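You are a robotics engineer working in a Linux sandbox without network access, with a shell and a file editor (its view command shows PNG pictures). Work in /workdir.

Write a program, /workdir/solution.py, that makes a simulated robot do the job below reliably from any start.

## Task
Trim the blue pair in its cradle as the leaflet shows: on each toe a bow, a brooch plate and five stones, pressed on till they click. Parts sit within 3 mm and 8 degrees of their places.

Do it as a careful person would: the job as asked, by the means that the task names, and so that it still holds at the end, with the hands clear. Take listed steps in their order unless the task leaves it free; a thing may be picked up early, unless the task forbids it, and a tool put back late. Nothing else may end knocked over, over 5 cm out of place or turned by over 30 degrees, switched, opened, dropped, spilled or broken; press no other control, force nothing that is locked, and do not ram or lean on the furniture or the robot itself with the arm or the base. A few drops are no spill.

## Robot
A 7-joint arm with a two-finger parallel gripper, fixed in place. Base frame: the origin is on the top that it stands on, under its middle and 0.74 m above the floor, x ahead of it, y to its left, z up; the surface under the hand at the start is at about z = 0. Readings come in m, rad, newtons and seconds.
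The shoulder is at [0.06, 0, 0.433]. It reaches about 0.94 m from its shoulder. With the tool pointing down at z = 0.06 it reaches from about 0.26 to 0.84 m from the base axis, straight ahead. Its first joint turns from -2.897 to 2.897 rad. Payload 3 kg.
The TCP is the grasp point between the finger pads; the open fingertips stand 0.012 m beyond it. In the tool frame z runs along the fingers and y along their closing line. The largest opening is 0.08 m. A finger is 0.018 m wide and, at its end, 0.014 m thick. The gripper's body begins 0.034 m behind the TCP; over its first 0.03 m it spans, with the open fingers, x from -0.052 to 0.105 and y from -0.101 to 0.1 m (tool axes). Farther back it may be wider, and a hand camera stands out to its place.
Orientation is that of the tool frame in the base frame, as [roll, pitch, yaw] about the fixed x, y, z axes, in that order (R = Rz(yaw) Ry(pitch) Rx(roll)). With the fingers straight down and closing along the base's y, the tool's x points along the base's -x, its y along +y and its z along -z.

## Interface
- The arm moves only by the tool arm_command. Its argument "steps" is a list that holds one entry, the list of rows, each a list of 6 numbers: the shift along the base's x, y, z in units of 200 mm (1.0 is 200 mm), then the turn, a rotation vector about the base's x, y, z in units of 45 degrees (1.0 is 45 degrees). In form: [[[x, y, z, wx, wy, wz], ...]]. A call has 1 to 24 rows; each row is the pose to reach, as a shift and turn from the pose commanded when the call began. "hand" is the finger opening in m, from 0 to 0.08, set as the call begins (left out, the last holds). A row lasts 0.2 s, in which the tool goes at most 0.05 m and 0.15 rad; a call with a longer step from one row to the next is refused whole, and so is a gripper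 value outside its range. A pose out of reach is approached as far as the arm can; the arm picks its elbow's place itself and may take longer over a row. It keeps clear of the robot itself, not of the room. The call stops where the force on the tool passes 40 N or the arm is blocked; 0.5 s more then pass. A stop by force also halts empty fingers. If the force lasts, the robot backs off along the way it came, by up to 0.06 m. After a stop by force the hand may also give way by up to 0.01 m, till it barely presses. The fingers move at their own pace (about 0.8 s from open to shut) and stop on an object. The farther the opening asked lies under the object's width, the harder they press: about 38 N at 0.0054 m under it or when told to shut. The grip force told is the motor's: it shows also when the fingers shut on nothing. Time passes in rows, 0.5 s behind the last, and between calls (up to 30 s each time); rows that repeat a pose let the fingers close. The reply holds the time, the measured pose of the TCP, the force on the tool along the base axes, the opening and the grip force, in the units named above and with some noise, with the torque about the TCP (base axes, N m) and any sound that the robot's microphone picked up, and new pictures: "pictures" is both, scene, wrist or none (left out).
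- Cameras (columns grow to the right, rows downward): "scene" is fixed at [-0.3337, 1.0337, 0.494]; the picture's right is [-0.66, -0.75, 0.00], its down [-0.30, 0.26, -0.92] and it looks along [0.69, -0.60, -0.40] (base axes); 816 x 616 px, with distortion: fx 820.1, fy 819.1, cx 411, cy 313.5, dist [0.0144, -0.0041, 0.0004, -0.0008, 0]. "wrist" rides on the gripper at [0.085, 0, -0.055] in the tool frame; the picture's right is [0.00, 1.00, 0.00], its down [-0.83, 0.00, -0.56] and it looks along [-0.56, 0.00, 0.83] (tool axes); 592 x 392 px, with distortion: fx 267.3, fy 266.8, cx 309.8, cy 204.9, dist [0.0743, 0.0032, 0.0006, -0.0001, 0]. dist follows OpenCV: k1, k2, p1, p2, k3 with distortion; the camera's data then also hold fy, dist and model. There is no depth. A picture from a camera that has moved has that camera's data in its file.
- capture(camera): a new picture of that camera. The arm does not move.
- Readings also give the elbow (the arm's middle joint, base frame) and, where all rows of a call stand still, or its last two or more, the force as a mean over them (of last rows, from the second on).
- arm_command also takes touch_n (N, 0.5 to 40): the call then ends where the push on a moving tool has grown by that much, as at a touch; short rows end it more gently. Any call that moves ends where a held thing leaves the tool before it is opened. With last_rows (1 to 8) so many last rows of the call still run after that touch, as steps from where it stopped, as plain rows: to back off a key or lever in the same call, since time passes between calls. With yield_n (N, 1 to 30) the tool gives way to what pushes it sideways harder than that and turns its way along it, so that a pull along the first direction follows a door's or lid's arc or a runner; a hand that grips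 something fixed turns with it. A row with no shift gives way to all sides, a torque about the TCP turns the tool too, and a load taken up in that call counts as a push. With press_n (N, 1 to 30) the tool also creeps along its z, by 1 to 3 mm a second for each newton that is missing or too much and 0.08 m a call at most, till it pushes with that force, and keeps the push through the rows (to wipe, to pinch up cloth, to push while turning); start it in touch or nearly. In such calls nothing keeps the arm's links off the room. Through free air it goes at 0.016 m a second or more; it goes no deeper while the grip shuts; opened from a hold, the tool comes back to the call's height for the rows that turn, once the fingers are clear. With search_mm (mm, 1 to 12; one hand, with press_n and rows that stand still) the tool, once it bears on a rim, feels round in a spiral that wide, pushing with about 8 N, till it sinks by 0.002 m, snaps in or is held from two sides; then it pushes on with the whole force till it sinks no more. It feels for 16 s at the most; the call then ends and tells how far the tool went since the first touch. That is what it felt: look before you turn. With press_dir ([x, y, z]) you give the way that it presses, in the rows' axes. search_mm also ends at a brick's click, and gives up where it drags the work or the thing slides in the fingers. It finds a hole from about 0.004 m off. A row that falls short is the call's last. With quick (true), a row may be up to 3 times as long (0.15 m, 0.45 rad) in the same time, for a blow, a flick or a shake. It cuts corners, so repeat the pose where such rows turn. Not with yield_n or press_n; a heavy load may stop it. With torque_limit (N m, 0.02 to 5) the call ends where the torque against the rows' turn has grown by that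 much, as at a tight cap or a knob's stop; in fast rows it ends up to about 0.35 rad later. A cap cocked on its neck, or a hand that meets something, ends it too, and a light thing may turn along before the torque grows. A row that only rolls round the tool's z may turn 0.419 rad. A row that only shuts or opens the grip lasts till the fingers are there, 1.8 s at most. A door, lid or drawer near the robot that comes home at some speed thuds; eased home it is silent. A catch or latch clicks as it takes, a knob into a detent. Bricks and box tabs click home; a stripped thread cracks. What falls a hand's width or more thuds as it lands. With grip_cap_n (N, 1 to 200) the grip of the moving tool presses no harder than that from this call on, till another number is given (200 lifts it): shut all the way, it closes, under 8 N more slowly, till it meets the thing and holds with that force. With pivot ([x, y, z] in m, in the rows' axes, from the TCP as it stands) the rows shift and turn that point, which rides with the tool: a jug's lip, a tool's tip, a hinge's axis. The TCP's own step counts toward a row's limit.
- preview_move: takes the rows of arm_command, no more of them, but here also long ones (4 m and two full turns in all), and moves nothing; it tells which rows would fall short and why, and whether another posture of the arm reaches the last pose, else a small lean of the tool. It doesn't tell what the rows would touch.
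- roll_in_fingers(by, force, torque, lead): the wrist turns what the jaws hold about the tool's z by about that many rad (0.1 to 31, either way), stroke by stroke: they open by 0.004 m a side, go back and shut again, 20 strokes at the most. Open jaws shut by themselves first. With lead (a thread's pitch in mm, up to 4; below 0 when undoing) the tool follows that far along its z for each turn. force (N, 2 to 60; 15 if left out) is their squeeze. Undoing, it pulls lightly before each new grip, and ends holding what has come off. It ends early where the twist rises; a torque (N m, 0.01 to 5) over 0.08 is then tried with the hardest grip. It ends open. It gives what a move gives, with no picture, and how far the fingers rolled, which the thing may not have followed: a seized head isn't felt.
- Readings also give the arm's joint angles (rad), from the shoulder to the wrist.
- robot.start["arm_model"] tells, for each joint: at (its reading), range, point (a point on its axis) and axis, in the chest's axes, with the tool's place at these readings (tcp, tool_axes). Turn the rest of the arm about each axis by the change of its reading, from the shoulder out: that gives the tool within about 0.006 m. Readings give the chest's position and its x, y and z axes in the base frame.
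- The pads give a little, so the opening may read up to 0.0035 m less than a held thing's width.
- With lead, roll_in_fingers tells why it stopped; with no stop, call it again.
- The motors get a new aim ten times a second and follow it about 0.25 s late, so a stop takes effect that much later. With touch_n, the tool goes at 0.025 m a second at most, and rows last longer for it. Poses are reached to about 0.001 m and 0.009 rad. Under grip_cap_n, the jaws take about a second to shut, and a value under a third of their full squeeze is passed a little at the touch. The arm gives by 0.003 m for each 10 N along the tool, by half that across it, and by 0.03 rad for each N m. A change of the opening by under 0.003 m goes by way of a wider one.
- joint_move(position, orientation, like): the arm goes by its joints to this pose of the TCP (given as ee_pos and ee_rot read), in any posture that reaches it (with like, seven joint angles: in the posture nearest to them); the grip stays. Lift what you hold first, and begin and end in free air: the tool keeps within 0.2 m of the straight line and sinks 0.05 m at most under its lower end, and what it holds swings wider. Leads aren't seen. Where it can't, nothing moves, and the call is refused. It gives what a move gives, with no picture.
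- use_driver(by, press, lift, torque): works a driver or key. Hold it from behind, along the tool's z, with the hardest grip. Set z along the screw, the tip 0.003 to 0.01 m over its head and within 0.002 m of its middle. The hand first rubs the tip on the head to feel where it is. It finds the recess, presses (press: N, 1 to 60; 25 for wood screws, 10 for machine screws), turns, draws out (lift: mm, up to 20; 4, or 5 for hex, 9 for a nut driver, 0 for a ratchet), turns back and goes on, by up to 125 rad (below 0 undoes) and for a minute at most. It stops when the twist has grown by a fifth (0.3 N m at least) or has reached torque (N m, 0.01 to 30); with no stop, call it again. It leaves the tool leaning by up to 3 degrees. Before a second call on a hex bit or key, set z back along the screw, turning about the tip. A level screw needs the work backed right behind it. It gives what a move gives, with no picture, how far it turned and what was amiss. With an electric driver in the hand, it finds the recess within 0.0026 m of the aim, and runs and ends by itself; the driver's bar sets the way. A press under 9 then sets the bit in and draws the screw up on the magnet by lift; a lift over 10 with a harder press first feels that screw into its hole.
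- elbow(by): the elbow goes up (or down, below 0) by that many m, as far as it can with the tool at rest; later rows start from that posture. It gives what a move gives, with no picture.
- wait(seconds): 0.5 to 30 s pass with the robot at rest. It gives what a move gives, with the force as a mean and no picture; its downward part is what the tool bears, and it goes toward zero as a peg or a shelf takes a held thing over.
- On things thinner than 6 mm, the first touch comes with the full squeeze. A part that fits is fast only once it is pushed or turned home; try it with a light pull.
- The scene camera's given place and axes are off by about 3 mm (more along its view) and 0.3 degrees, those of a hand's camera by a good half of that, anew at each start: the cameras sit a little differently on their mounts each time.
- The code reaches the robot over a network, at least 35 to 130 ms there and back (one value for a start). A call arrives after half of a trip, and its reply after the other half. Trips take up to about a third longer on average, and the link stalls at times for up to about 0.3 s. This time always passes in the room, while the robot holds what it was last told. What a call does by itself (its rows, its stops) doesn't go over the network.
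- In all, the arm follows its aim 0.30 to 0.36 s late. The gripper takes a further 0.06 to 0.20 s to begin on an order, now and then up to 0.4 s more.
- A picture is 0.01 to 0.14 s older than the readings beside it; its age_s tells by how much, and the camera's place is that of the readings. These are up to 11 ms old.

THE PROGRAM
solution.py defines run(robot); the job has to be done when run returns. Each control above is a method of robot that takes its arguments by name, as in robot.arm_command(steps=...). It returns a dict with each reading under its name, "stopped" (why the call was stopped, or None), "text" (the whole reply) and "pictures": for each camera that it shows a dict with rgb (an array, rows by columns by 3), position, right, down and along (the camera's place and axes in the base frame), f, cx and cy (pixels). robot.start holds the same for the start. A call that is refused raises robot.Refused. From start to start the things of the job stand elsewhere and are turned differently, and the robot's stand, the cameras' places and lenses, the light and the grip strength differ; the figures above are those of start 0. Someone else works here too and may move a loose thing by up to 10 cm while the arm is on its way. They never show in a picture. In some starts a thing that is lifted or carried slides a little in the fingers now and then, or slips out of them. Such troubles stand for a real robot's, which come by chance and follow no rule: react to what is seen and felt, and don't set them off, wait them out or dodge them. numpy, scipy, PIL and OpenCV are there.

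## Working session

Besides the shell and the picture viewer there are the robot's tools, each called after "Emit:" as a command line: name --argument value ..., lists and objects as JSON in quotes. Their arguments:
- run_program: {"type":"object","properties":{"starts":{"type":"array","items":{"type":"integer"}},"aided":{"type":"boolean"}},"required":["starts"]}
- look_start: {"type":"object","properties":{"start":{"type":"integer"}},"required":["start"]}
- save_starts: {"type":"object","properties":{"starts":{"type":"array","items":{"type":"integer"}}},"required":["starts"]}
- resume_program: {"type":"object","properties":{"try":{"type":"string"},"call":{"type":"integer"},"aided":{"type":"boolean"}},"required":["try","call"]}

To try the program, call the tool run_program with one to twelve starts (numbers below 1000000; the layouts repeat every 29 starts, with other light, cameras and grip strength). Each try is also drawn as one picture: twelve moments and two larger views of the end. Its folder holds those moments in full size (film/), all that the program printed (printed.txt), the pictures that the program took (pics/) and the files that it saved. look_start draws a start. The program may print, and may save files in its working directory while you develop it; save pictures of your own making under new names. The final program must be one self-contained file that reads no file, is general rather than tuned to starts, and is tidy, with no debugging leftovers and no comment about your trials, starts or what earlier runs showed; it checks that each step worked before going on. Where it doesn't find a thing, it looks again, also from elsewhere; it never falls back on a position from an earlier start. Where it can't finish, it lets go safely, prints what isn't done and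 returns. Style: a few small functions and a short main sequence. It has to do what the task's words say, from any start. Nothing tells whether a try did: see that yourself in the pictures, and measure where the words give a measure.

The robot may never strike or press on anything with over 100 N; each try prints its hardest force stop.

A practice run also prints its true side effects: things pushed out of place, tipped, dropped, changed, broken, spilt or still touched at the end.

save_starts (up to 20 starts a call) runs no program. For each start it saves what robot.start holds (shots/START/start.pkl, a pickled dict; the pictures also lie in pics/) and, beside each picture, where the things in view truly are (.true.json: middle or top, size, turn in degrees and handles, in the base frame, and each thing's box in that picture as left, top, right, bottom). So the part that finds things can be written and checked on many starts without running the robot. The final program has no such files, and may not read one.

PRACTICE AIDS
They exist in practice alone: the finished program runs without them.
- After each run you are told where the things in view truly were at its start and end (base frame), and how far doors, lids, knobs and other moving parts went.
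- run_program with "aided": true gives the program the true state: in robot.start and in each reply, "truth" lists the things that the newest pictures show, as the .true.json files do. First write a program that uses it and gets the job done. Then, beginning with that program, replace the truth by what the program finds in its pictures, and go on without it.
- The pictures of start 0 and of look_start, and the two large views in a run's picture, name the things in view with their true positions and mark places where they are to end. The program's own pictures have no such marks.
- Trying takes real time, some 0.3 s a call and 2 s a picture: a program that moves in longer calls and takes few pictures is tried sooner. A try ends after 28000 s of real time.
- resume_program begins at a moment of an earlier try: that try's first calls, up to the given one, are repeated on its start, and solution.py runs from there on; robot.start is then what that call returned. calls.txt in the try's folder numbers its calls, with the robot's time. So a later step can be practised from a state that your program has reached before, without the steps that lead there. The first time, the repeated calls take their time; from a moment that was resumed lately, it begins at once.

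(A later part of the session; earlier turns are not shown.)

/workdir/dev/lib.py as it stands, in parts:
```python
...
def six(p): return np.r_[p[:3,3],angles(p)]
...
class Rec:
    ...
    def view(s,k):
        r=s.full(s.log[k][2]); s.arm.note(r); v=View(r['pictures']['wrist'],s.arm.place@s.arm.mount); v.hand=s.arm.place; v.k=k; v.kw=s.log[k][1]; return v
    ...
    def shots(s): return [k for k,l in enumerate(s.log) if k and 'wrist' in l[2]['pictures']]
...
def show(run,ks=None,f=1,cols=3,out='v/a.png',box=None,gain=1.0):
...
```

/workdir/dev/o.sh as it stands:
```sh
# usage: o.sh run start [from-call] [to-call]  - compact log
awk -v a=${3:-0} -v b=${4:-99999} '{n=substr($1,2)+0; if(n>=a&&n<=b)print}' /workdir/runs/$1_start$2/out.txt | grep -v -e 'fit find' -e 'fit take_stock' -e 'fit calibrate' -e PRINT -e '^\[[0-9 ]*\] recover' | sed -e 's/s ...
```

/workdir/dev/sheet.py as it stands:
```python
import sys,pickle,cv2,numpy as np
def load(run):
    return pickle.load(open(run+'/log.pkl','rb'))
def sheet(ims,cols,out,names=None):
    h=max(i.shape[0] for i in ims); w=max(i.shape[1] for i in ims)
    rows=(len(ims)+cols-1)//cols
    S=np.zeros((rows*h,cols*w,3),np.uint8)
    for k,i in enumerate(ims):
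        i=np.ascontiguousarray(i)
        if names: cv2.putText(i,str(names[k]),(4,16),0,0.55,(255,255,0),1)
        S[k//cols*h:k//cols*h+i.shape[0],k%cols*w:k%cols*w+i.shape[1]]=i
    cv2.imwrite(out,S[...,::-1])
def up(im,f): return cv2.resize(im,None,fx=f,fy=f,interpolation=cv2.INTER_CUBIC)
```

View /workdir/start0/pics/000_scene.png

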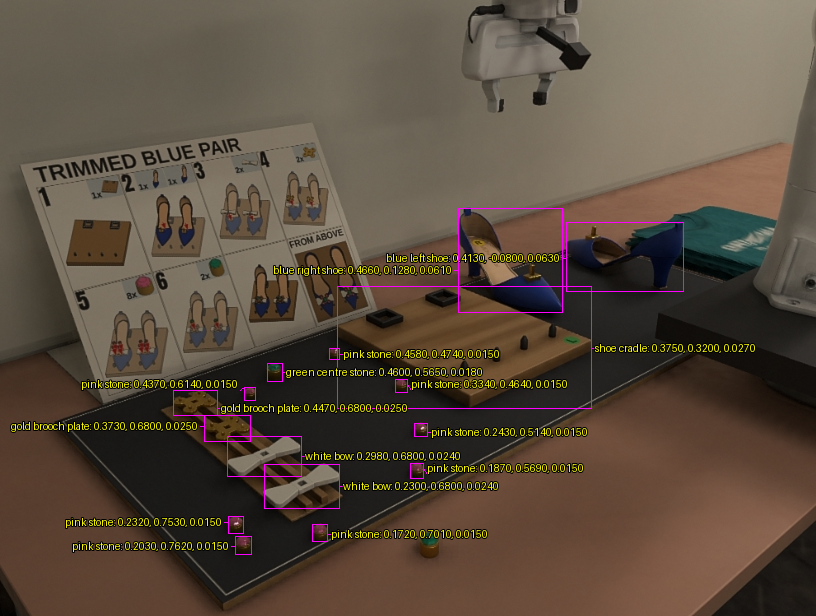

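```bash
cd /workdir; ls runs/021_start42 runs/021_start42/film; for s in 42 46 32 57; do echo == $s; W=150 sh dev/o.sh 021 $s 0 400 | grep -E "SETBACK|DONE|locate|pick|set_down" | head -14; done
```

```text
runs/021_start42:
calls.txt
film
film.png
out.txt
pics
printed.txt
solution.py
tap.pkl

runs/021_start42/film:
00_0s.png
01_41s.png
02_97s.png
03_118s.png
04_144s.png
05_169s.png
06_226s.png
07_280s.png
08_343s.png
09_420s.png
10_530s.png
11_660s.png
== 42
[23 67] explore DONE (69s)
[35 121] pick ([3.9,-1.0,13.5,165.0,-8.2,0.0],'w',12.4,'polar',[51.0,248.0,47.0,114.0,-8.0,0.0],'grip',27.2) 
[42 136] set_down [240.5,437.3,62.5,-119.7,-7.9,0.0] (3s)
[50 158] locate ('left shoe',[321.1,-169.9,9.0,5.2,0.0,0.0]) 
[56 169] pick ([86.1,-3.3,34.3,0.8,-0.1,0.0],'w',49.8,'polar',[-26.0,384.0,68.0,32.0,-0.0,-0.0],'grip',26.6) 
[58 172] SETBACK in seat the arm was stopped: stopped in row 9: the held thing left the tool; the commanded pose is now the measured one
[76 224] locate ('left shoe',[338.0,-118.3,9.0,5.3,0.0,0.0]) 
[76 224] SETBACK in pick the hand finds no room to grip the left shoe
[93 274] locate ('left shoe',[338.0,-118.3,9.0,5.3,0.0,0.0]) 
[93 274] SETBACK in pick the hand finds no room to grip the left shoe
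[123 353] locate ('left shoe',[337.8,-118.2,9.0,5.2,0.0,0.0]) 
[123 353] SETBACK in pick the hand finds no room to grip the left shoe
[140 407] locate ('left shoe',[337.7,-118.5,9.0,5.3,0.0,0.0]) 
[140 407] SETBACK in pick the hand finds no room to grip the left shoe
== 46
[22 67] explore DONE (69s)
[32 120] locate ('left shoe',[356.0,-0.2,9.0,-6.2,0.0,0.0]) 
[32 120] SETBACK in pick the hand finds no room to grip the left shoe
[49 171] locate ('left shoe',[356.0,-0.4,9.0,-6.1,0.0,0.0]) 
[49 171] SETBACK in pick the hand finds no room to grip the left shoe
[66 220] locate ('left shoe',[356.1,-0.3,9.0,-6.2,0.0,0.0]) 
[66 220] SETBACK in pick the hand finds no room to grip the left shoe
[97 300] locate ('left shoe',[356.1,-0.3,9.0,-6.1,0.0,0.0]) 
[97 300] SETBACK in pick the hand finds no room to grip the left shoe
[114 350] locate ('left shoe',[356.1,-0.3,9.0,-6.2,0.0,0.0]) 
[114 350] SETBACK in pick the hand finds no room to grip the left shoe
[131 401] locate ('left shoe',[356.0,-0.3,9.0,-6.1,0.0,0.0]) 
[131 401] SETBACK in pick the hand finds no room to grip the left shoe
[162 481] locate ('left shoe',[356.2,-0.2,9.0,-6.2,0.0,0.0]) 
== 32
[24 67] explore DONE (69s)
[36 117] SETBACK in pick the fingers did not close on the centre stone
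[61 197] locate ('left shoe',[479.1,-336.1,9.0,-169.2,0.0,0.0]) 
[68 209] pick ([86.3,-3.3,33.0,0.8,-0.3,-0.0],'w',49.9,'polar',[-46.0,483.0,67.0,-122.0,-0.0,-0.0],'grip',39.1) 
[86 238] do_step DONE left shoe (4s)
[94 249] locate ('right shoe',[311.5,-200.2,9.0,0.1,0.0,0.0]) 
[94 249] SETBACK in pick the hand finds no room to grip the right shoe
[112 298] locate ('right shoe',[311.8,-199.9,9.0,0.0,0.0,0.0]) 
[112 298] SETBACK in pick the hand finds no room to grip the right shoe
[130 345] locate ('right shoe',[311.7,-200.1,9.0,0.0,0.0,0.0]) 
[130 345] SETBACK in pick the hand finds no room to grip the right shoe
[162 428] locate ('right shoe',[311.6,-200.0,9.0,0.1,0.0,0.0]) 
[162 428] SETBACK in pick the hand finds no room to grip the right shoe
[180 478] locate ('right shoe',[311.6,-200.0,9.0,0.1,0.0,0.0]) 
== 57
[22 68] explore DONE (67s)
[33 142] pick ([-2.7,1.6,15.2,-30.0,0.2,0.0],'w',12.1,'polar',[2.0,700.0,49.0,-32.0,0.0,-0.0],'grip',42.6) 
[39 157] set_down [489.6,207.0,64.9,-45.2,0.1,-0.0] (3s)
[45 166] locate ('left shoe',[303.3,-242.2,9.5,-36.7,-0.1,-0.6]) 
[51 178] pick ([83.6,-3.3,31.9,0.8,-0.1,0.0],'w',50.6,'polar',[-44.0,426.0,66.0,8.0,-0.0,-1.0],'grip',42.6) 
[57 190] set_down [284.5,-283.4,82.3,-45.1,0.1,0.1] (3s)
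[62 195] locate ('left shoe',[228.8,-221.2,9.0,-45.0,0.0,0.0]) 
[68 206] pick ([85.9,-3.3,31.3,0.8,0.1,0.0],'w',49.5,'polar',[-51.0,365.0,67.0,7.0,0.0,-0.0],'grip',42.2) 
[74 216] set_down [286.5,-286.8,80.1,-45.3,0.1,-0.1] 
[79 220] locate ('left shoe',[229.0,-222.2,9.0,-46.4,0.0,0.0]) 
[84 230] pick ([86.3,-3.3,31.2,0.8,-0.1,0.0],'w',49.5,'polar',[-52.0,367.0,66.0,6.0,-0.0,-0.0],'grip',42.6) 
[90 241] set_down [287.4,-284.9,79.9,-45.1,-0.1,-0.1] 
[95 245] locate ('left shoe',[229.7,-221.8,9.0,-46.3,0.0,0.0]) 
[102 258] pick ([87.2,-3.3,31.3,0.8,0.2,0.0],'w',49.8,'polar',[-52.0,365.0,66.0,6.0,0.0,0.0],'grip',43.0) 
```

```bash
cd /workdir; cat > dev/z1.py <<'E'
import sys; sys.path.insert(0,'/workdir/dev')
from lib import *
ims=[];names=[]
for s,k in ((42,76),(46,32),(32,94),(57,45)):
    r=Rec(f'021_start{s}'); ks=[x for x in r.shots() if x<=k][-2:]
    for x in ks[:1]:
        ims.append(np.clip(r.view(x).rgb*1.3,0,255).astype(np.uint8)); names.append(f'{s}:{x}')
sheet(ims,2,'v/a.png',names)
E
python3 dev/z1.py; cat dev/x2.py
```

```text
import sys; sys.path.insert(0,'/workdir/dev')
from x1 import *
def alltruth(i):
    T={}
    for d in glob.glob('/workdir/shots/*'):
        if int(d.split('/')[-1])%29==i:
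            for f in glob.glob(d+'/pics/*.true.json'):
                for t in json.load(open(f))['things']: T[(t['name'],)+tuple(np.round(t['centre'],2))]=t
            break
    return list(T.values())
for i in map(int,sys.argv[1:]):
    b,F=mk(i); b.things=b.things[:3]+truths(alltruth(i))
    cr=b.loose(CRADLE)[0]; cst=Step('c',CRADLE); cst.part=cr; S=leaflet_steps(cst)
    b.forget(b.loose(*SHOES))
    for s in S[:6]:
        s.part=Thing(s.kind,s.slot,s.host.part); b.things.append(s.part)
    res=[]; n=len(b.loose(*STONES))
    for part in b.loose(*STONES):
        site=S[6].host.part.place@(S[6].slot if part.kind is PINK_STONE else S[-1].slot)
        if part.kind is PINK_STONE: site=S[6].host.part.place@S[8].slot
        opts=pick_options(b,part,site); put(b,from_polar(polar(part.place)[0],450,200,45,0,0))
        o=next(b.ranked(opts,0.3,5,ignored=[part]),None)
        loc=apply(inv(F),part.place[:3,3]).round().astype(int)[:2].tolist()
        if o is None:
            keep=b.things; b.things=[t for t in keep if t.kind not in STONES]
            o2=next(b.ranked(opts,0.3,5,ignored=[part]),None)
            b.things=[t for t in keep if t.parent is None]
            o3=next(b.ranked(opts,0.3,5,ignored=[part]),None); b.things=keep
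            res.append(f'{part.kind.name[:4]}{loc} NONE; alone {o2 and round(tilt(o2[1]))}; noshoes {o3 and round(tilt(o3[1]))}')
        elif tilt(o[1])>1 or o[0]>8: res.append(f'{part.kind.name[:4]}{loc} r{polar(part.place)[1]:.0f} lean {tilt(o[1]):.0f} c{o[0]:.0f}')
    print(i,n,'cradle',six(inv(F)@cr.place)[[0,1,3]].round(),' | '.join(res),flush=True)
```

View /workdir/v/a.png

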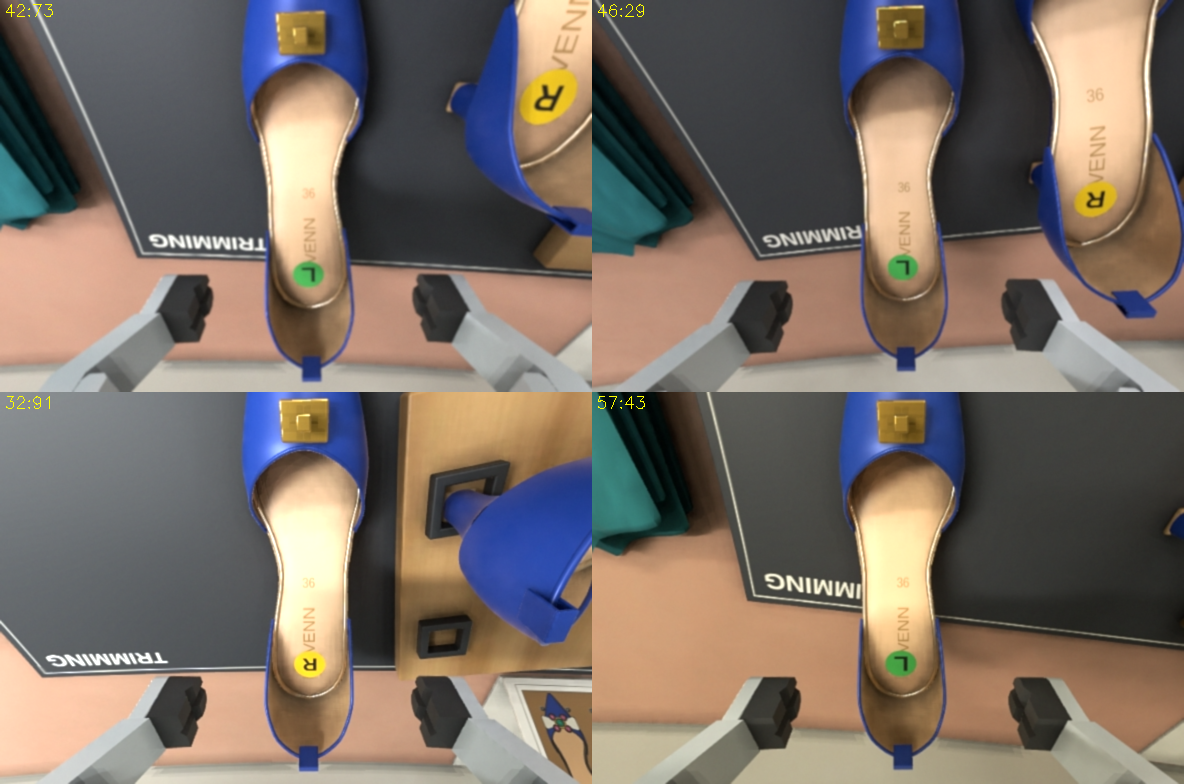

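```bash
cd /workdir; tail -n 45 runs/020_start33/solution.py; head -5 runs/020_start33/calls.txt; cat dev/y2.py; for s in 34 54; do W=150 sh dev/o.sh 021 $s 0 900 | grep -E "DONE" | cut -c1-70 | head -8; done
```

```text
    def rise(self, height, picture=False):
        self.travel(straight(self.aim, raised(self.aim, height), 10), picture=picture)

    def grip(self, opening, picture=False):
        self.follow([self.aim] * 2, opening, picture)

    def reset_posture(self):
        """Bring elbow and forearm back into the arm's plane, with the hand ending where it is."""
        with suppress(self.robot.Refused):
            if abs(self.reply['joint angles'][4]) > 0.4:
                self.note(self.robot.elbow(by=0.4))
            azimuth, _, _, twist, _, _ = np.radians(self.polar(self.place))
            self.note(self.robot.joint_move(position=self.reply['ee_pos'],
                                            orientation=self.reply['ee_rot'],
                                            like=[azimuth, 0, 0, 2.5, 0, 0.6, -twist]))
        self.aim = self.place




def run(robot):
    class A(Arm):
        def __init__(s, robot):
            s.robot, s.clicked, s.load = robot, False, None
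            s.note(robot.start); s.aim = s.place
    arm = A(robot); top = raised(arm.place, -8)
    def truth():
        T = robot.capture(camera='scene')['truth']; T = T['things'] if isinstance(T, dict) else T
        c = [t for t in T if 'cradle' in t['name']][0]; s = max((t for t in T if 'blue' in t['name']), key=lambda t: t['centre'][2])
        return pose(*1000 * np.array(c['centre']), c['yaw'] + 90), s
    C, s = truth(); R = inv(C)[:3, :3]; off = []
    out = open('out.txt', 'w')
    for x in (5, 3.5, 2, 0.5, -1):
        line = ''
        for y in (-2.5, -1, 0.5, 2, 3.5):
            goal = top.copy(); goal[:3, 3] += C[:3, :3] @ (x, y * np.sign(-apply(inv(C), top[:3, 3])[1]), 0)
            arm.travel(straight(arm.aim, raised(arm.aim, top[2, 3] - arm.aim[2, 3]), 10) + [goal])
            if y in (-2.5, 2):
                C2, s = truth(); off.append(np.r_[R @ (1000 * np.array(s['centre']) - arm.place[:3, 3]), s['yaw'] + 90 - heading(C), s['tilt'], 1000 * s['foot_top_z'][0] - arm.place[2, 3]])
            arm.feel_to(raised(goal, -17), 1.5)
            p = apply(inv(C), arm.place[:3, 3])
            line += f'  ({p[0]:.1f},{p[1]:.1f}) z{arm.place[2, 3]:.1f}'
        print(line)
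    print(np.round(off, 1)[[0, -1]].tolist(), np.mean(off, 0).round(2))
1 0.4 s preview_move
2 0.5 s preview_move
3 4.2 s arm_command
4 5.0 s preview_move
5 5.1 s preview_move
import sys,re; sys.path.insert(0,'/workdir/dev')
from x1 import *
for run in sys.argv[1:]:
    r=Rec(run); L=r.log; print(run)
    host=None; bias=None
    for k,l in enumerate(L):
        for x in l[1].get('fits',[]):
            if x[0]=='check_host' and abs(x[3][2,3]-78)<2: host=(x[1].astype(float),x[3],k,x[5])
            if x[0]=='see_load' and len(x[1])==len(PINK_STONE.shape) and abs(x[1][0,6:9]-PINK).sum()<1e-3:
                v=r.view(k); v.eye=x[5]
                cen=lambda P: apply(P,x[1][:,:3].mean(0).astype(float))-(0,0,7.9)
                if v.hand[2,3]<60:
                    model=apply(inv(v.hand),cen(x[2])); seen=apply(inv(v.hand),cen(x[3])); continue
                j=k+1
                while 'touch_n' not in L[j][1]: j+=1
                r.arm.note(r.full(L[j][2])); H=r.arm.place; ok='snap' in L[j][2]['text']; ok2='snap' in L[j+1][2]['text']
                for pts in fingers(r.arm.width): v.hide(apply(v.hand,pts))
                v.hide(apply(pose(*apply(v.hand,model)),skin(PINK_STONE.solid,3)))
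                P2,q=fit(host[0],host[1],[v],(2,2,0,4),3)
                def miss(P,s):
                    p=apply(H,s); pins=apply(P,np.c_[PINS,[3]*4]); d=p-pins[np.argmin(norm(pins-p,axis=1))]; return (d@H[:3,:3])[:2]
                eye=(inv(v.hand)@v.eye)[:3,3]; ray=seen+(0,0,7.9)-eye; lev=seen+ray*(model[2]-seen[2])/ray[2]
                T=[t for t in L[k][2]['truth'] if 'plate' in t['name']]; c=min((1000*np.array(t['centre']) for t in T),key=lambda c:norm(c-host[1][:3,3]),default=np.zeros(3))
                print(k,'OK' if ok else 'ok' if ok2 else 'XX','model',miss(host[1],model),'| hover+seen',miss(P2,lev),f'q{q:.2f}','| bias',(lev-model)[:2],'plate-true',(host[1][:3,3]-c)[:2],(P2[:3,3]-c)[:2],'yaw',round(heading(H)),round(angles(inv(host[1])@P2)[0],1))
[22 66] explore DONE (68s)
[97 312] do_step DONE left shoe (4s)
[126 358] do_step DONE right shoe (3s)
[142 388] do_step DONE bow on the left shoe (3s)
[160 421] do_step DONE bow on the right shoe (2s)
[178 455] do_step DONE brooch plate on the left shoe (2s)
[196 489] do_step DONE brooch plate on the right shoe 
[215 521] do_step DONE pink stone on the left shoe (5s)
[23 67] explore DONE (69s)
[54 159] do_step DONE left shoe (4s)
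[78 203] do_step DONE right shoe (4s)
[102 251] do_step DONE bow on the left shoe (3s)
[124 291] do_step DONE bow on the right shoe 
[148 337] do_step DONE brooch plate on the left shoe (3s)
[165 368] do_step DONE brooch plate on the right shoe 
[188 414] do_step DONE pink stone on the left shoe (5s)
```

```bash
cd /workdir; cat dev/j.py; python3 dev/j.py 021 32 31 37; grep -n "40 N\|force on the tool pass\|blocked" runs/021_start*/out.txt | cut -c1-200 | head -20; cat dev/y3.py
```

```text
import pickle,sys,numpy as np
log=pickle.load(open(f'/workdir/runs/{sys.argv[1]}_start{sys.argv[2]}/tap.pkl','rb'))
for k in range(int(sys.argv[3]),int(sys.argv[4])+1):
    n,kw,r=log[k]
    if n=='preview_move': print(k,'preview',len(kw['steps'][0]),r['text'][:120].replace('\n',' ')); continue
    print(k,n[:5],len(kw['steps'][0]) if 'steps' in kw else '',{a:b for a,b in kw.items() if a not in('steps','fits','pictures','position','orientation','like')},r['t'],'q',np.round(r['joint angles'],2).tolist(),np.round(1000*np.array(r['ee_pos']),1).tolist(),'F',r['wrist_force'],'w',r['grip_width'],(r['stopped'] or '')[:18],[l[:200] for l in r['text'].split('\n') if l.startswith(('out of','heard'))] or '')
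31 arm_c 13 {'hand': 0.033} 109.4 q [-0.98, 0.68, 0.41, 2.82, -1.69, 0.28, -1.5] [251.2, 12.3, 55.4] F [0.5, 0.4, -0.1] w 0.0333  
32 arm_c 3 {} 110.8 q [-1.0, 0.68, 0.39, 2.84, -1.82, 0.28, -1.41] [230.0, 13.1, 56.5] F [0.5, 0.4, 0.1] w 0.0333  
33 arm_c 3 {} 112.2 q [-1.0, 0.68, 0.38, 2.84, -1.82, 0.28, -1.42] [230.3, 12.2, 56.4] F [0.5, 0.2, -0.2] w 0.0333  
34 arm_c 6 {'touch_n': 4} 114.2 q [-1.0, 0.78, 0.38, 2.78, -1.92, 0.33, -1.33] [230.3, 12.5, 35.6] F [0.2, 0.8, -0.3] w 0.0333  
35 arm_c 2 {'hand': 0.0} 115.3 q [-1.0, 0.75, 0.38, 2.8, -1.9, 0.32, -1.34] [231.0, 11.5, 40.7] F [0.4, -1.5, 4.5] w 0.0002 stopped in row 1:  
36 arm_c 2 {'hand': 0.033} 117.3 q [-1.0, 0.75, 0.38, 2.8, -1.9, 0.32, -1.34] [231.3, 11.0, 40.9] F [0.4, 0.0, -0.3] w 0.0331  
37 arm_c 2 {} 118.5 q [-1.0, 0.75, 0.38, 2.8, -1.9, 0.32, -1.34] [231.2, 11.0, 40.9] F [-1.0, -0.5, 0.9] w 0.0331  
runs/021_start32/out.txt:19:[35 115]     . stopped in row 1: the force on the tool passed its limit at 42 N (the  [] z 40.7 F [0.4, -1.5, 4.5] w 0.0002
runs/021_start34/out.txt:182:[292 686]     . stopped in row 1: the force on the tool passed its limit at 40 N (the  [] z 22.1 F [-0.9, -1.1, 0.1] w 0.0259
import sys,re; sys.path.insert(0,'/workdir/dev')
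from x1 import *
np.set_printoptions(precision=1)
for run in sys.argv[1:]:
    r=Rec(run); L=r.log; prev=None; rows=[]; cmd=None; E=[]
    for k,l in enumerate(L):
        if 'ee_pos' not in l[2]: continue
        p=1000*np.array(l[2]['ee_pos']); q=np.array(l[2]['joint angles'])
        if l[0]=='arm_command' and cmd is not None:
            d=200*np.array(l[1]['steps'][0][-1][:3]); cmd=cmd+d
            if l[2]['stopped'] or 'out of reach' in l[2]['text']: cmd=p.copy(); base=k
            elif 'press_n' in l[1]: cmd=None
            else: rows.append((k,norm(d),d,p-prev,p-cmd,q))
        elif l[0] in('joint_move','start') or (l[0]=='arm_command' and l[2]['stopped']): cmd=p.copy()
        prev=p
    small=[x for x in rows if 0.05<x[1]<2.5]; big=[x for x in rows if x[1]>30]
    print(run,'n',len(small),'err after big moves rms',np.sqrt(np.mean([x[4]**2 for x in big],0)).round(2).tolist(),'after small',np.sqrt(np.mean([x[4]**2 for x in small],0)).round(2).tolist())
    if run[-2:] in('34',):
        for x in rows:
            if 28<x[0]<35 or 205<x[0]<235 or 286<x[0]<294 or 365<x[0]<369: print('  ',x[0],'cmd',x[2],'moved',x[3],'err',x[4],np.round(x[5],3).tolist())
    Z=[x for x in rows if x[1]<0.01]; print('    zero-cmd moves',len(Z),[round(norm(x[3]),1) for x in Z][:40])
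    for j in range(7):
        d=np.abs(np.diff([x[5][j] for x in rows])); d=d[(d>0.0005)&(d<0.02)]
        if j in(0,1,3): print('    q',j+1,np.unique(np.round(d*1000).astype(int),return_counts=True))
```

```bash
cd /workdir; for s in 30 34 36 44 53 54; do echo == $s; grep -E "SETBACK|SLID|hemmed|FAILED" runs/021_start$s/out.txt | cut -c1-150; tail -n 2 runs/021_start$s/printed.txt; done
```

```text
== 30
[22 67] hemmed_in [455.8, 358.8, 27.0, 0.0, 0.0, 0.0] (7s)
[24 102] hemmed_in [174.1, 308.8, 9.0, 0.0, 0.0, 0.0] (4s)
[56 182] check_load ('SLID', [86.4, -3.7, 33.0, 0.1, -2.9, -2.1]) 
[126 298] check_load ('SLID', [-0.1, -0.1, 13.0, 90.5, 2.5, 0.2]) 
[128 300] check_load ('SLID', [0.1, -0.2, 13.8, 90.0, -0.2, 0.1]) 
[130 301] check_load ('SLID', [-0.1, -0.1, 13.0, 90.6, 2.6, 0.3]) 
[293 614] check_load ('SLID', [-2.9, 1.6, 15.5, -30.0, -0.2, 0.0]) 
[309 644] SETBACK in pick the fingers did not close on the centre stone
Both shoes are trimmed.
cpu 205 calls 370
== 34
[22 66] hemmed_in [260.8, 177.4, 27.1, 0.0, 0.0, 0.0] (3s)
[25 101] hemmed_in [500.6, 407.9, 9.0, 0.0, 0.0, 0.0] (18s)
[36 150] SETBACK in pick the fingers met something above the pink stone
[47 167] hemmed_in [260.9, 177.1, 27.1, 0.0, 0.0, 0.0] (3s)
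[50 200] hemmed_in [500.5, 407.6, 9.0, 0.0, 0.0, 0.0] (16s)
[235 557] SETBACK in seat the pink stone did not go home
[249 577] SETBACK in seat the pink stone did not go home
[293 688] SETBACK in pick the fingers did not close on the pink stone
[371 865] SETBACK in seat the pink stone did not go home
[402 922] SETBACK in seat the pink stone did not go home
[409 930] check_load ('SLID', [-2.9, 0.0, 12.0, 180.0, 0.1, 0.0]) 
[416 943] SETBACK in seat the pink stone did not go home
Both shoes are trimmed.
cpu 345 calls 510
== 36
[23 65] hemmed_in [260.6, 128.3, 27.0, 0.0, 0.0, 0.0] (3s)
[26 101] hemmed_in [493.7, 365.7, 9.0, 0.0, 0.0, 0.0] (8s)
Both shoes are trimmed.
cpu 172 calls 349
== 44
[24 68] hemmed_in [268.9, -102.4, 26.9, 0.0, 0.0, 0.0] (5s)
[148 330] check_load ('SLID', [0.1, -0.7, 11.2, 90.2, -1.1, -0.0]) 
[222 486] SETBACK in pick the fingers did not close on the pink stone
Both shoes are trimmed.
cpu 232 calls 370
== 53
[23 66] hemmed_in [260.6, 127.7, 26.9, 0.0, 0.0, 0.0] (3s)
[26 100] hemmed_in [215.3, 206.1, 9.0, 0.0, 0.0, 0.0] (3s)
[84 0] SETBACK in pick the hand finds no room to grip the right shoe
[134 303] check_load ('SLID', [-0.0, 0.3, 16.3, -89.6, 0.1, 0.0]) 
Both shoes are trimmed.
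cpu 180 calls 373
== 54
[23 67] hemmed_in [260.7, 128.8, 27.0, 0.0, 0.0, 0.0] (3s)
[206 448] SETBACK in seat the pink stone did not go home
[220 469] SETBACK in seat the pink stone did not go home
[257 563] SETBACK in locate no pink stone was found
[286 642] SETBACK in seat the pink stone did not go home
[321 733] SETBACK in seat the pink stone did not go home
[377 828] SETBACK in seat the pink stone did not go home
[384 837] check_load ('SLID', [3.1, 3.3, 12.1, 45.0, 0.1, 0.0]) 
[391 849] SETBACK in seat the pink stone did not go home
[477 1040] SETBACK in pick the hand finds no room to grip the pink stone
[494 1099] SETBACK in locate no pink stone was found
[515 1164] SETBACK in locate no pink stone was found
[605 1364] SETBACK in pick the centre stone is not between the fingers as it should be
[612 1374] check_load ('SLID', [-0.6, -1.4, 26.0, 45.0, 22.0, -0.0]) 
Both shoes are trimmed.
cpu 448 calls 623
```

```bash
cd /workdir; W=260 sh dev/o.sh 021 54 440 625 | grep -v -e 'fit ' -e '    \. touch' | cut -c1-330 | head -70
```

```text
[442 976]     .  ['heard: snap'] z 95.7 F [-0.6,-0.6,3.1] w 0.0121
[445 980] seat ([329.2,287.2,81.0,-90.7,0.0,0.0],'hand',[330.9,289.4,94.8,44.7,-0.2,-0.1],'twist',-3) 
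[446 982] verify_trimming [-12.0,12.0,3.0,135.0,0.0,0.0] 
[446 982] do_step DONE pink stone on the right shoe (6s)
[450 988] sightings [('pink ',[242.4,434.1,14.5],0,2.0)] 
[450 988] locate ('pink stone',[242.4,434.1,9.0,-0.0,0.0,0.0]) 
[456 1000] pick ([-1.3,-2.3,15.7,60.0,-0.1,-0.0],'w',11.7,'polar',[67.0,468.0,48.0,-7.0,-0.0,0.0],'grip',42.6) (3s)
[463 1012] seat ([305.2,288.1,81.0,-88.7,0.0,0.0],'hand',[303.8,289.0,96.6,-28.7,-0.5,0.1],'twist',-57) 
[464 1015] verify_trimming [-12.0,-12.0,3.0,0.0,0.0,0.0] 
[464 1015] do_step DONE pink stone on the right shoe (4s)
[470 1026] sightings [] 
[472 1031] sightings [('centr',[497.9,484.7,18.5],0,1.94)] 
[474 1035] sightings [] 
[477 1040] sightings [('pink ',[260.9,313.6,33.5],90,1.19)] 
[477 1040] locate ('pink stone',[257.0,317.5,33.5,-44.9,90.0,0.0]) (6s)
[477 1040] SETBACK in pick the hand finds no room to grip the pink stone
[481 1050]     joint_move [0.463,-0.178,0.66,2.527,0.148,0.763,-0.887] [1.056,-0.143,0.063,2.529,0.002,0.754,-0.782]
[487 1059] take_stock mat [344,223,0] -0 s1.00; leafl [544,439,0] 0 s1.00; cradl [375,220,9] -0 s1.00; rack [338,580,9] -0 s0.78; centr [498,485,9] -0 s1.67; centr [174,223,9] -0 s1.65 (26s)
[491 1093] sightings [('centr',[258.7,306.7,36.5],180,1.44)] 
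[494 1099] sightings [] 
[494 1099] SETBACK in locate no pink stone was found
[498 1107]     joint_move [0.356,-0.143,0.206,2.52,0.042,0.759,-0.813] [0.485,-0.141,0.077,2.522,0.016,0.757,-0.792]
[504 1114] take_stock mat [344,223,0] 0 s1.00; leafl [544,438,0] 0 s1.00; cradl [375,220,9] -0 s1.00; rack [337,580,9] 0 s0.78; centr [174,223,9] -0 s1.65; centr [498,485,9] -0 s1.63 (24s)
[509 1150] sightings [] 
[511 1154] sightings [] 
[513 1160] sightings [('centr',[265.7,308.9,36.5],180,1.21)] 
[515 1164] sightings [] 
[515 1164] SETBACK in locate no pink stone was found
[519 1173]     joint_move [0.456,-0.208,0.892,2.505,0.229,0.777,-0.953] [1.278,-0.134,0.063,2.51,0.007,0.757,-0.789]
[539 1209] take_stock mat [345,224,0] -0 s1.00; leafl [546,442,0] 0 s1.00; cradl [375,220,9] -0 s1.00; rack [339,581,9] -0 s0.82; centr [499,486,9] -0 s2.01; centr [179,224,9] -0 s2.00; centr [255,115,27] -0 s0.42; pink  [143,428,0] -0 s0.66 (72s)
[543 1247] sightings [('pink ',[147.7,428.2,6.5],90,1.77)] 
[543 1247] locate ('pink stone',[153.2,428.2,6.5,180.0,90.0,0.0]) 
[551 1261] pick ([-11.1,0.0,11.2,-0.0,-45.2,0.0],'w',11.6,'polar',[79.0,435.0,44.0,101.0,45.0,0.0],'grip',42.7) 
[558 1276] set_down [208.7,461.9,66.6,119.9,-21.8,0.2] (3s)
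[560 1278] sightings [('pink ',[206.1,466.2,14.5],0,2.0)] 
[560 1278] locate ('pink stone',[206.1,466.2,9.0,-0.0,0.0,0.0]) 
[566 1290] pick ([1.3,-4.8,14.8,105.0,-0.2,0.0],'w',11.8,'polar',[72.0,484.0,48.0,33.0,-0.0,-0.0],'grip',42.7) (3s)
[572 1300]     .  [] z 96.7 F [-0.6,-0.4,-0.4] w 0.0118
[573 1302]     .  ['heard: snap'] z 95.2 F [-1.5,-1.4,5.0] w 0.0118
[576 1306] seat ([305.3,264.9,81.0,-90.3,0.0,0.0],'hand',[301.9,261.9,95.3,44.7,-0.3,-0.0],'twist',2) 
[577 1309] verify_trimming [12.0,-12.0,3.0,30.0,0.0,0.0] 
[577 1309] do_step DONE pink stone on the right shoe (85s)
[581 1316] sightings [('centr',[498.1,485.3,18.5],0,2.0)] 
[581 1316] locate ('centre stone',[498.1,485.3,9.0,0.0,0.0,0.0]) 
[586 1330] pick ([0.2,0.1,24.8,30.0,0.4,0.0],'w',15.8,'polar',[48.0,654.0,57.0,-18.0,0.0,0.0],'grip',43.3) (2s)
[593 1342] seat ([318.7,166.6,81.0,-88.7,0.0,0.0],'hand',[318.9,165.6,106.5,16.0,0.4,-0.0],'twist',-2) 
[594 1344] verify_trimming [0.0,0.0,3.0,75.0,0.0,0.0] 
[594 1344] do_step DONE centre stone on the left shoe (4s)
[599 1351] sightings [('centr',[177.2,224.6,18.5],0,2.0)] 
[599 1351] locate ('centre stone',[177.2,224.6,9.0,-0.0,0.0,0.0]) 
[605 1364] SETBACK in pick the centre stone is not between the fingers as it should be
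[612 1374] check_load ('SLID',[-0.6,-1.4,26.0,45.0,22.0,-0.0]) 
[617 1382]     .  ['heard: snap'] z 108.2 F [-2.4,-2.0,0.7] w 0.0157
[619 1384] seat ([317.5,277.5,81.0,-92.6,0.0,0.0],'hand',[318.0,276.0,108.2,87.2,22.0,0.2],'twist',17) 
[620 1386] verify_trimming [0.0,0.0,3.0,135.0,0.0,0.0] 
[620 1386] do_step DONE centre stone on the right shoe 
[622 1390]     joint_move [0.885,-0.14,-0.068,2.52,-0.014,0.756,-0.775] [0.885,-0.14,-0.068,2.522,-0.016,0.754,-0.775]
```

```bash
cd /workdir; cat > dev/z2.py <<'E'
import re,glob,sys,collections
D=collections.defaultdict(list)
for f in sorted(glob.glob(f'/workdir/runs/{sys.argv[1]}_start*/out.txt')):
    for l in open(f):
        if '] sightings [' in l:
            L=eval(re.sub(r'\(\d+s\)','',l.split('sightings')[1]))
            for n,m,t,s in L: D[n,t,round(m[2]/3)*3].append(s)
for k in sorted(D): v=sorted(D[k]); print(k,len(v),v[:8],v[-1])
E
python3 dev/z2.py 021; W=260 sh dev/o.sh 021 54 599 613 | cut -c1-200; W=200 sh dev/o.sh 021 53 70 100 | cut -c1-250
```

```text
('bow', 0, 24) 12 [1.84, 1.85, 1.87, 1.9, 1.93, 1.93, 1.94, 1.94] 1.99
('brooc', 0, 24) 12 [1.71, 1.74, 1.74, 1.76, 1.78, 1.79, 1.81, 1.81] 1.86
('centr', 0, 18) 18 [1.43, 1.51, 1.8, 1.94, 2.0, 2.0, 2.0, 2.0] 2.0
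('centr', 90, 9) 2 [1.6, 1.63] 1.63
('centr', 180, 36) 2 [1.21, 1.44] 1.44
('pink ', 0, 6) 3 [2.0, 2.0, 2.0] 2.0
('pink ', 0, 15) 65 [1.4, 2.0, 2.0, 2.0, 2.0, 2.0, 2.0, 2.0] 2.0
('pink ', 90, 6) 1 [1.77] 1.77
('pink ', 90, 33) 1 [1.19] 1.19
[599 1351] sightings [('centr',[177.2,224.6,18.5],0,2.0)] 
[599 1351] locate ('centre stone',[177.2,224.6,9.0,-0.0,0.0,0.0]) 
[605 1364]    fit see_load [0.0,0.0,0.0,-0.0,0.0,0.0] q0.00
[605 1364] SETBACK in pick the centre stone is not between the fingers as it should be
[609 1370]    fit check_host [-0.1,-0.1,0.0,-0.1,0.0,0.0] q0.78
[612 1374]    fit see_load [0.5,0.6,1.2,0.0,0.0,0.0] q0.94
[612 1374] check_load ('SLID',[-0.6,-1.4,26.0,45.0,22.0,-0.0]) 
[73 178]    fit fit_shoe [-0.0,1.2,-0.2,-0.5,-0.0,-0.3] q0.88
[73 178]    fit fit_shoe [0.0,-0.0,-0.0,-0.0,-0.0,-0.0] q0.88
[73 178]    fit check_host [-0.7,0.2,0.0,-0.2,0.0,0.0] q0.62
[73 178]    fit verify_shoe [0.7,1.6,0.0,-0.6,0.0,0.0] q0.86
[73 178] verify_shoe [-56.8,-54.2,18.0,-0.6,0.0,0.0] 
[73 178] do_step DONE left shoe (4s)
[75 182]    fit check_host [-0.2,0.0,0.0,-0.0,0.0,0.0] q0.72
[80 189]    fit fit_shoe [-0.1,1.1,0.1,0.2,-0.1,1.8] q0.59
[80 189]    fit fit_shoe [-0.2,0.2,-0.1,0.0,0.3,0.3] q0.62
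[80 189]    fit fit_shoe [-0.1,-0.1,0.2,-0.8,-0.0,0.2] q0.84
[80 189]    fit fit_shoe [-0.0,0.0,0.0,-0.0,0.0,0.0] q0.85
[80 189]    fit examine_shoe [0.1,-0.2,0.0,-0.0,0.0,0.0] q0.82
[80 189] locate ('right shoe',[443.0,34.9,9.0,-176.7,0.0,0.0]) 
[81 0]     preview would fall short: row 2,3,4,5,6,7 (row 2: joint 3,7 at its end (1 is at the shoulder); short b
[82 0]     preview would fall short: row 2,3,4,5,6,7 (row 2: joint 3,7 at its end (1 is at the shoulder); short b
[83 0]     preview would fall short: row 2,3,4,5,6,7 (row 2: joint 3,7 at its end (1 is at the shoulder); short b
[84 0]     preview would fall short: row 2,3,4,5,6,7 (row 2: joint 3,7 at its end (1 is at the shoulder); short b
[84 0] SETBACK in pick the hand finds no room to grip the right shoe
[88 203]     joint_move [-2.278,0.197,2.368,2.52,-0.194,0.771,-0.642] [0.077,-0.143,0.021,2.524,0.01,0.759,-0.794]
[94 209] take_stock mat [344,214,0] 0 s1.00; leafl [544,438,0] 0 s1.00; cradl [375,220,9] 0 s1.00; right [440,38,9] -176 s0.94; rack [338,577,9] 0 s0.63; bow [296,576,21] 5 s0.98; bow [230,578,21] 175
[96 237]    fit check_host [-1.6,-0.1,0.0,-0.4,0.0,0.0] q0.68
```

```bash
cd /workdir; python3 -c "
import sys; sys.path.insert(0,'dev')
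from lib import *
show('021_start54',[605,612],f=2,cols=2,box=(150,120,470,392),gain=1.3)
"; python3 dev/j.py 021 54 600 612 | cut -c1-220; python3 dev/j.py 021 53 62 81 | cut -c1-150
```

```text
600 preview 17 every row is in reach
601 preview 15 every row is in reach
602 arm_c 17 {'hand': 0.033} 1358.5 q [0.96, 0.48, 0.11, 2.8, 0.24, 0.24, 0.04] [175.9, 225.9, 59.5] F [0.6, -0.6, 0.0] w 0.0333  
603 arm_c 3 {} 1359.9 q [0.96, 0.49, 0.11, 2.8, 0.24, 0.24, 0.03] [176.7, 224.5, 57.6] F [0.0, -0.6, -0.7] w 0.0333  
604 arm_c 6 {'touch_n': 4} 1361.9 q [0.95, 0.58, 0.11, 2.76, 0.24, 0.18, 0.02] [177.3, 223.3, 36.1] F [-0.4, -0.4, 0.1] w 0.0333  
605 arm_c 2 {'hand': 0.0} 1363.5 q [0.96, 0.58, 0.1, 2.76, 0.23, 0.18, 0.02] [177.4, 223.2, 36.2] F [0.4, 0.2, 1.0] w 0.0152  
606 arm_c 2 {} 1364.7 q [0.96, 0.58, 0.1, 2.76, 0.23, 0.18, 0.02] [177.4, 223.3, 36.2] F [-0.2, -0.9, 0.2] w 0.0152  
607 arm_c 4 {} 1366.3 q [0.96, 0.48, 0.1, 2.8, 0.23, 0.24, 0.03] [178.5, 222.8, 59.5] F [0.2, 0.2, 0.1] w 0.0152  
608 preview 12 every row is in reach
609 arm_c 14 {} 1370.5 q [0.87, 0.39, -0.03, 2.58, 0.07, 0.16, -0.01] [352.9, 313.8, 121.9] F [0.1, -0.1, 0.5] w 0.0152  
610 preview 7 every row is in reach
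611 preview 7 every row is in reach
612 arm_c 9 {} 1373.6 q [0.9, 0.39, -0.08, 2.49, 0.1, 0.65, -0.01] [318.1, 275.8, 119.5] F [0.0, -0.2, 0.1] w 0.0157  
62 arm_c 5 {} 160.1 q [-2.25, -0.9, 2.28, 2.55, 1.71, 0.64, -1.48] [397.0, -118.5, 65.4] F [-0.7, 0.2, -2.1] w 0.0492  
63 preview 15 every row is in reach
64 arm_c 17 {} 164.7 q [-1.55, -0.81, 2.3, 2.53, 1.56, 0.57, -0.64] [404.5, 161.0, 82.4] F [0.8, -0.1, -1.6] w 0.0492  
65 arm_c 15 {'touch_n': 2} 168.2 q [-1.59, -0.88, 2.35, 2.48, 1.64, 0.58, -0.68] [404.7, 160.8, 59.1] F [-0.5, -0.1, -2.9] w 0.0492 stopped in row 14:
66 arm_c 2 {} 169.2 q [-1.59, -0.88, 2.35, 2.48, 1.64, 0.58, -0.68] [404.7, 160.8, 59.2] F [-0.1, -0.3, -2.0] w 0.0492  
67 arm_c 2 {'hand': 0.0592} 170.7 q [-1.59, -0.88, 2.35, 2.48, 1.64, 0.58, -0.68] [404.7, 160.8, 59.2] F [0.2, 0.0, 0.3] w 0.0596  
68 arm_c 11 {} 173.6 q [-1.35, -0.63, 2.05, 2.64, 1.29, 0.58, -0.46] [404.3, 160.5, 149.1] F [0.4, -0.2, -1.1] w 0.0596  
69 preview 3 every row is in reach
70 arm_c 5 {'hand': 0.08} 175.6 q [-1.25, -0.59, 1.96, 2.68, 1.23, 0.57, -0.4] [395.9, 163.7, 164.8] F [-0.2, -1.0, 0.3] w 0.0799  
71 preview 2 every row is in reach
72 preview 2 every row is in reach
73 arm_c 4 {'hand': 0.08} 177.7 q [-1.04, -0.49, 1.89, 2.82, 1.27, 0.49, -0.35] [339.2, 164.2, 164.2] F [-0.2, -0.6, 0.3] w 0.0799  
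74 preview 11 every row is in reach
75 arm_c 13 {'hand': 0.08} 181.8 q [-1.01, -0.37, 1.86, 2.75, 0.91, 0.45, -1.04] [354.0, 222.9, 188.3] F [-0.1, 0.2, -0.3] w 0.0799  
76 preview 19 every row is in reach
77 preview 19 every row is in reach
78 arm_c 21 {'hand': 0.08} 187.3 q [-2.46, -0.16, 2.77, 2.93, 0.77, 0.09, -3.66] [363.0, 31.8, 148.3] F [0.8, 0.0, 0.1] w 0.0799  
79 preview 2 every row is in reach
80 arm_c 4 {'hand': 0.08} 189.3 q [-2.41, -0.25, 2.67, 2.78, 0.66, 0.18, -3.59] [418.4, 35.5, 148.2] F [-1.3, 0.3, -1.0] w 0.0799  
81 preview 7 would fall short: row 2, 3, 4, 5, 6, 7 (row 2: joint 3, 7 at its end (1 is at the shoulder); short by 0.035 m and 0.017 
```

View /workdir/v/a.png

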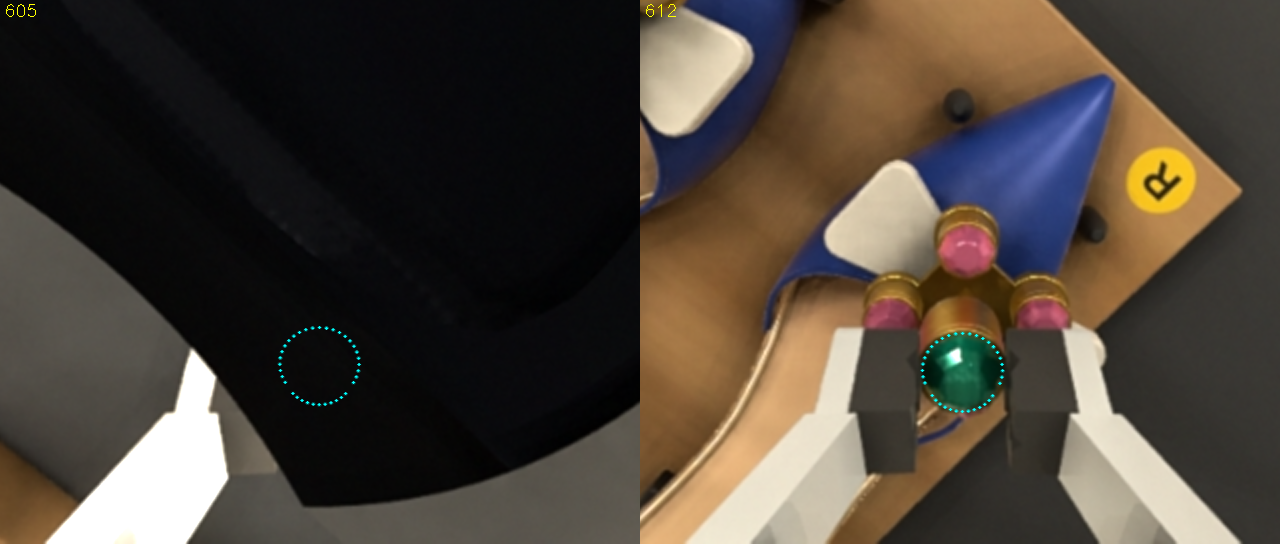

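```bash
cd /workdir; python3 -c "
import sys; sys.path.insert(0,'dev')
from lib import *
r=Rec('021_start54'); v=r.view(605); print(six(v.hand), v.eye[:3,3], v.eye[:3,2].round(2))
ks=[k for k in r.shots() if 515<k<540 or k==599 or k<8]
show('021_start54',ks,f=1,cols=3,gain=1.3)
print(ks)
"
```

```text
[177.4 223.2  36.2  45.4  22.    0.1] [135.9 181.4 118.9] [ 0.1  0.1 -1. ]
[3, 6, 523, 526, 529, 533, 536, 539, 599]
```

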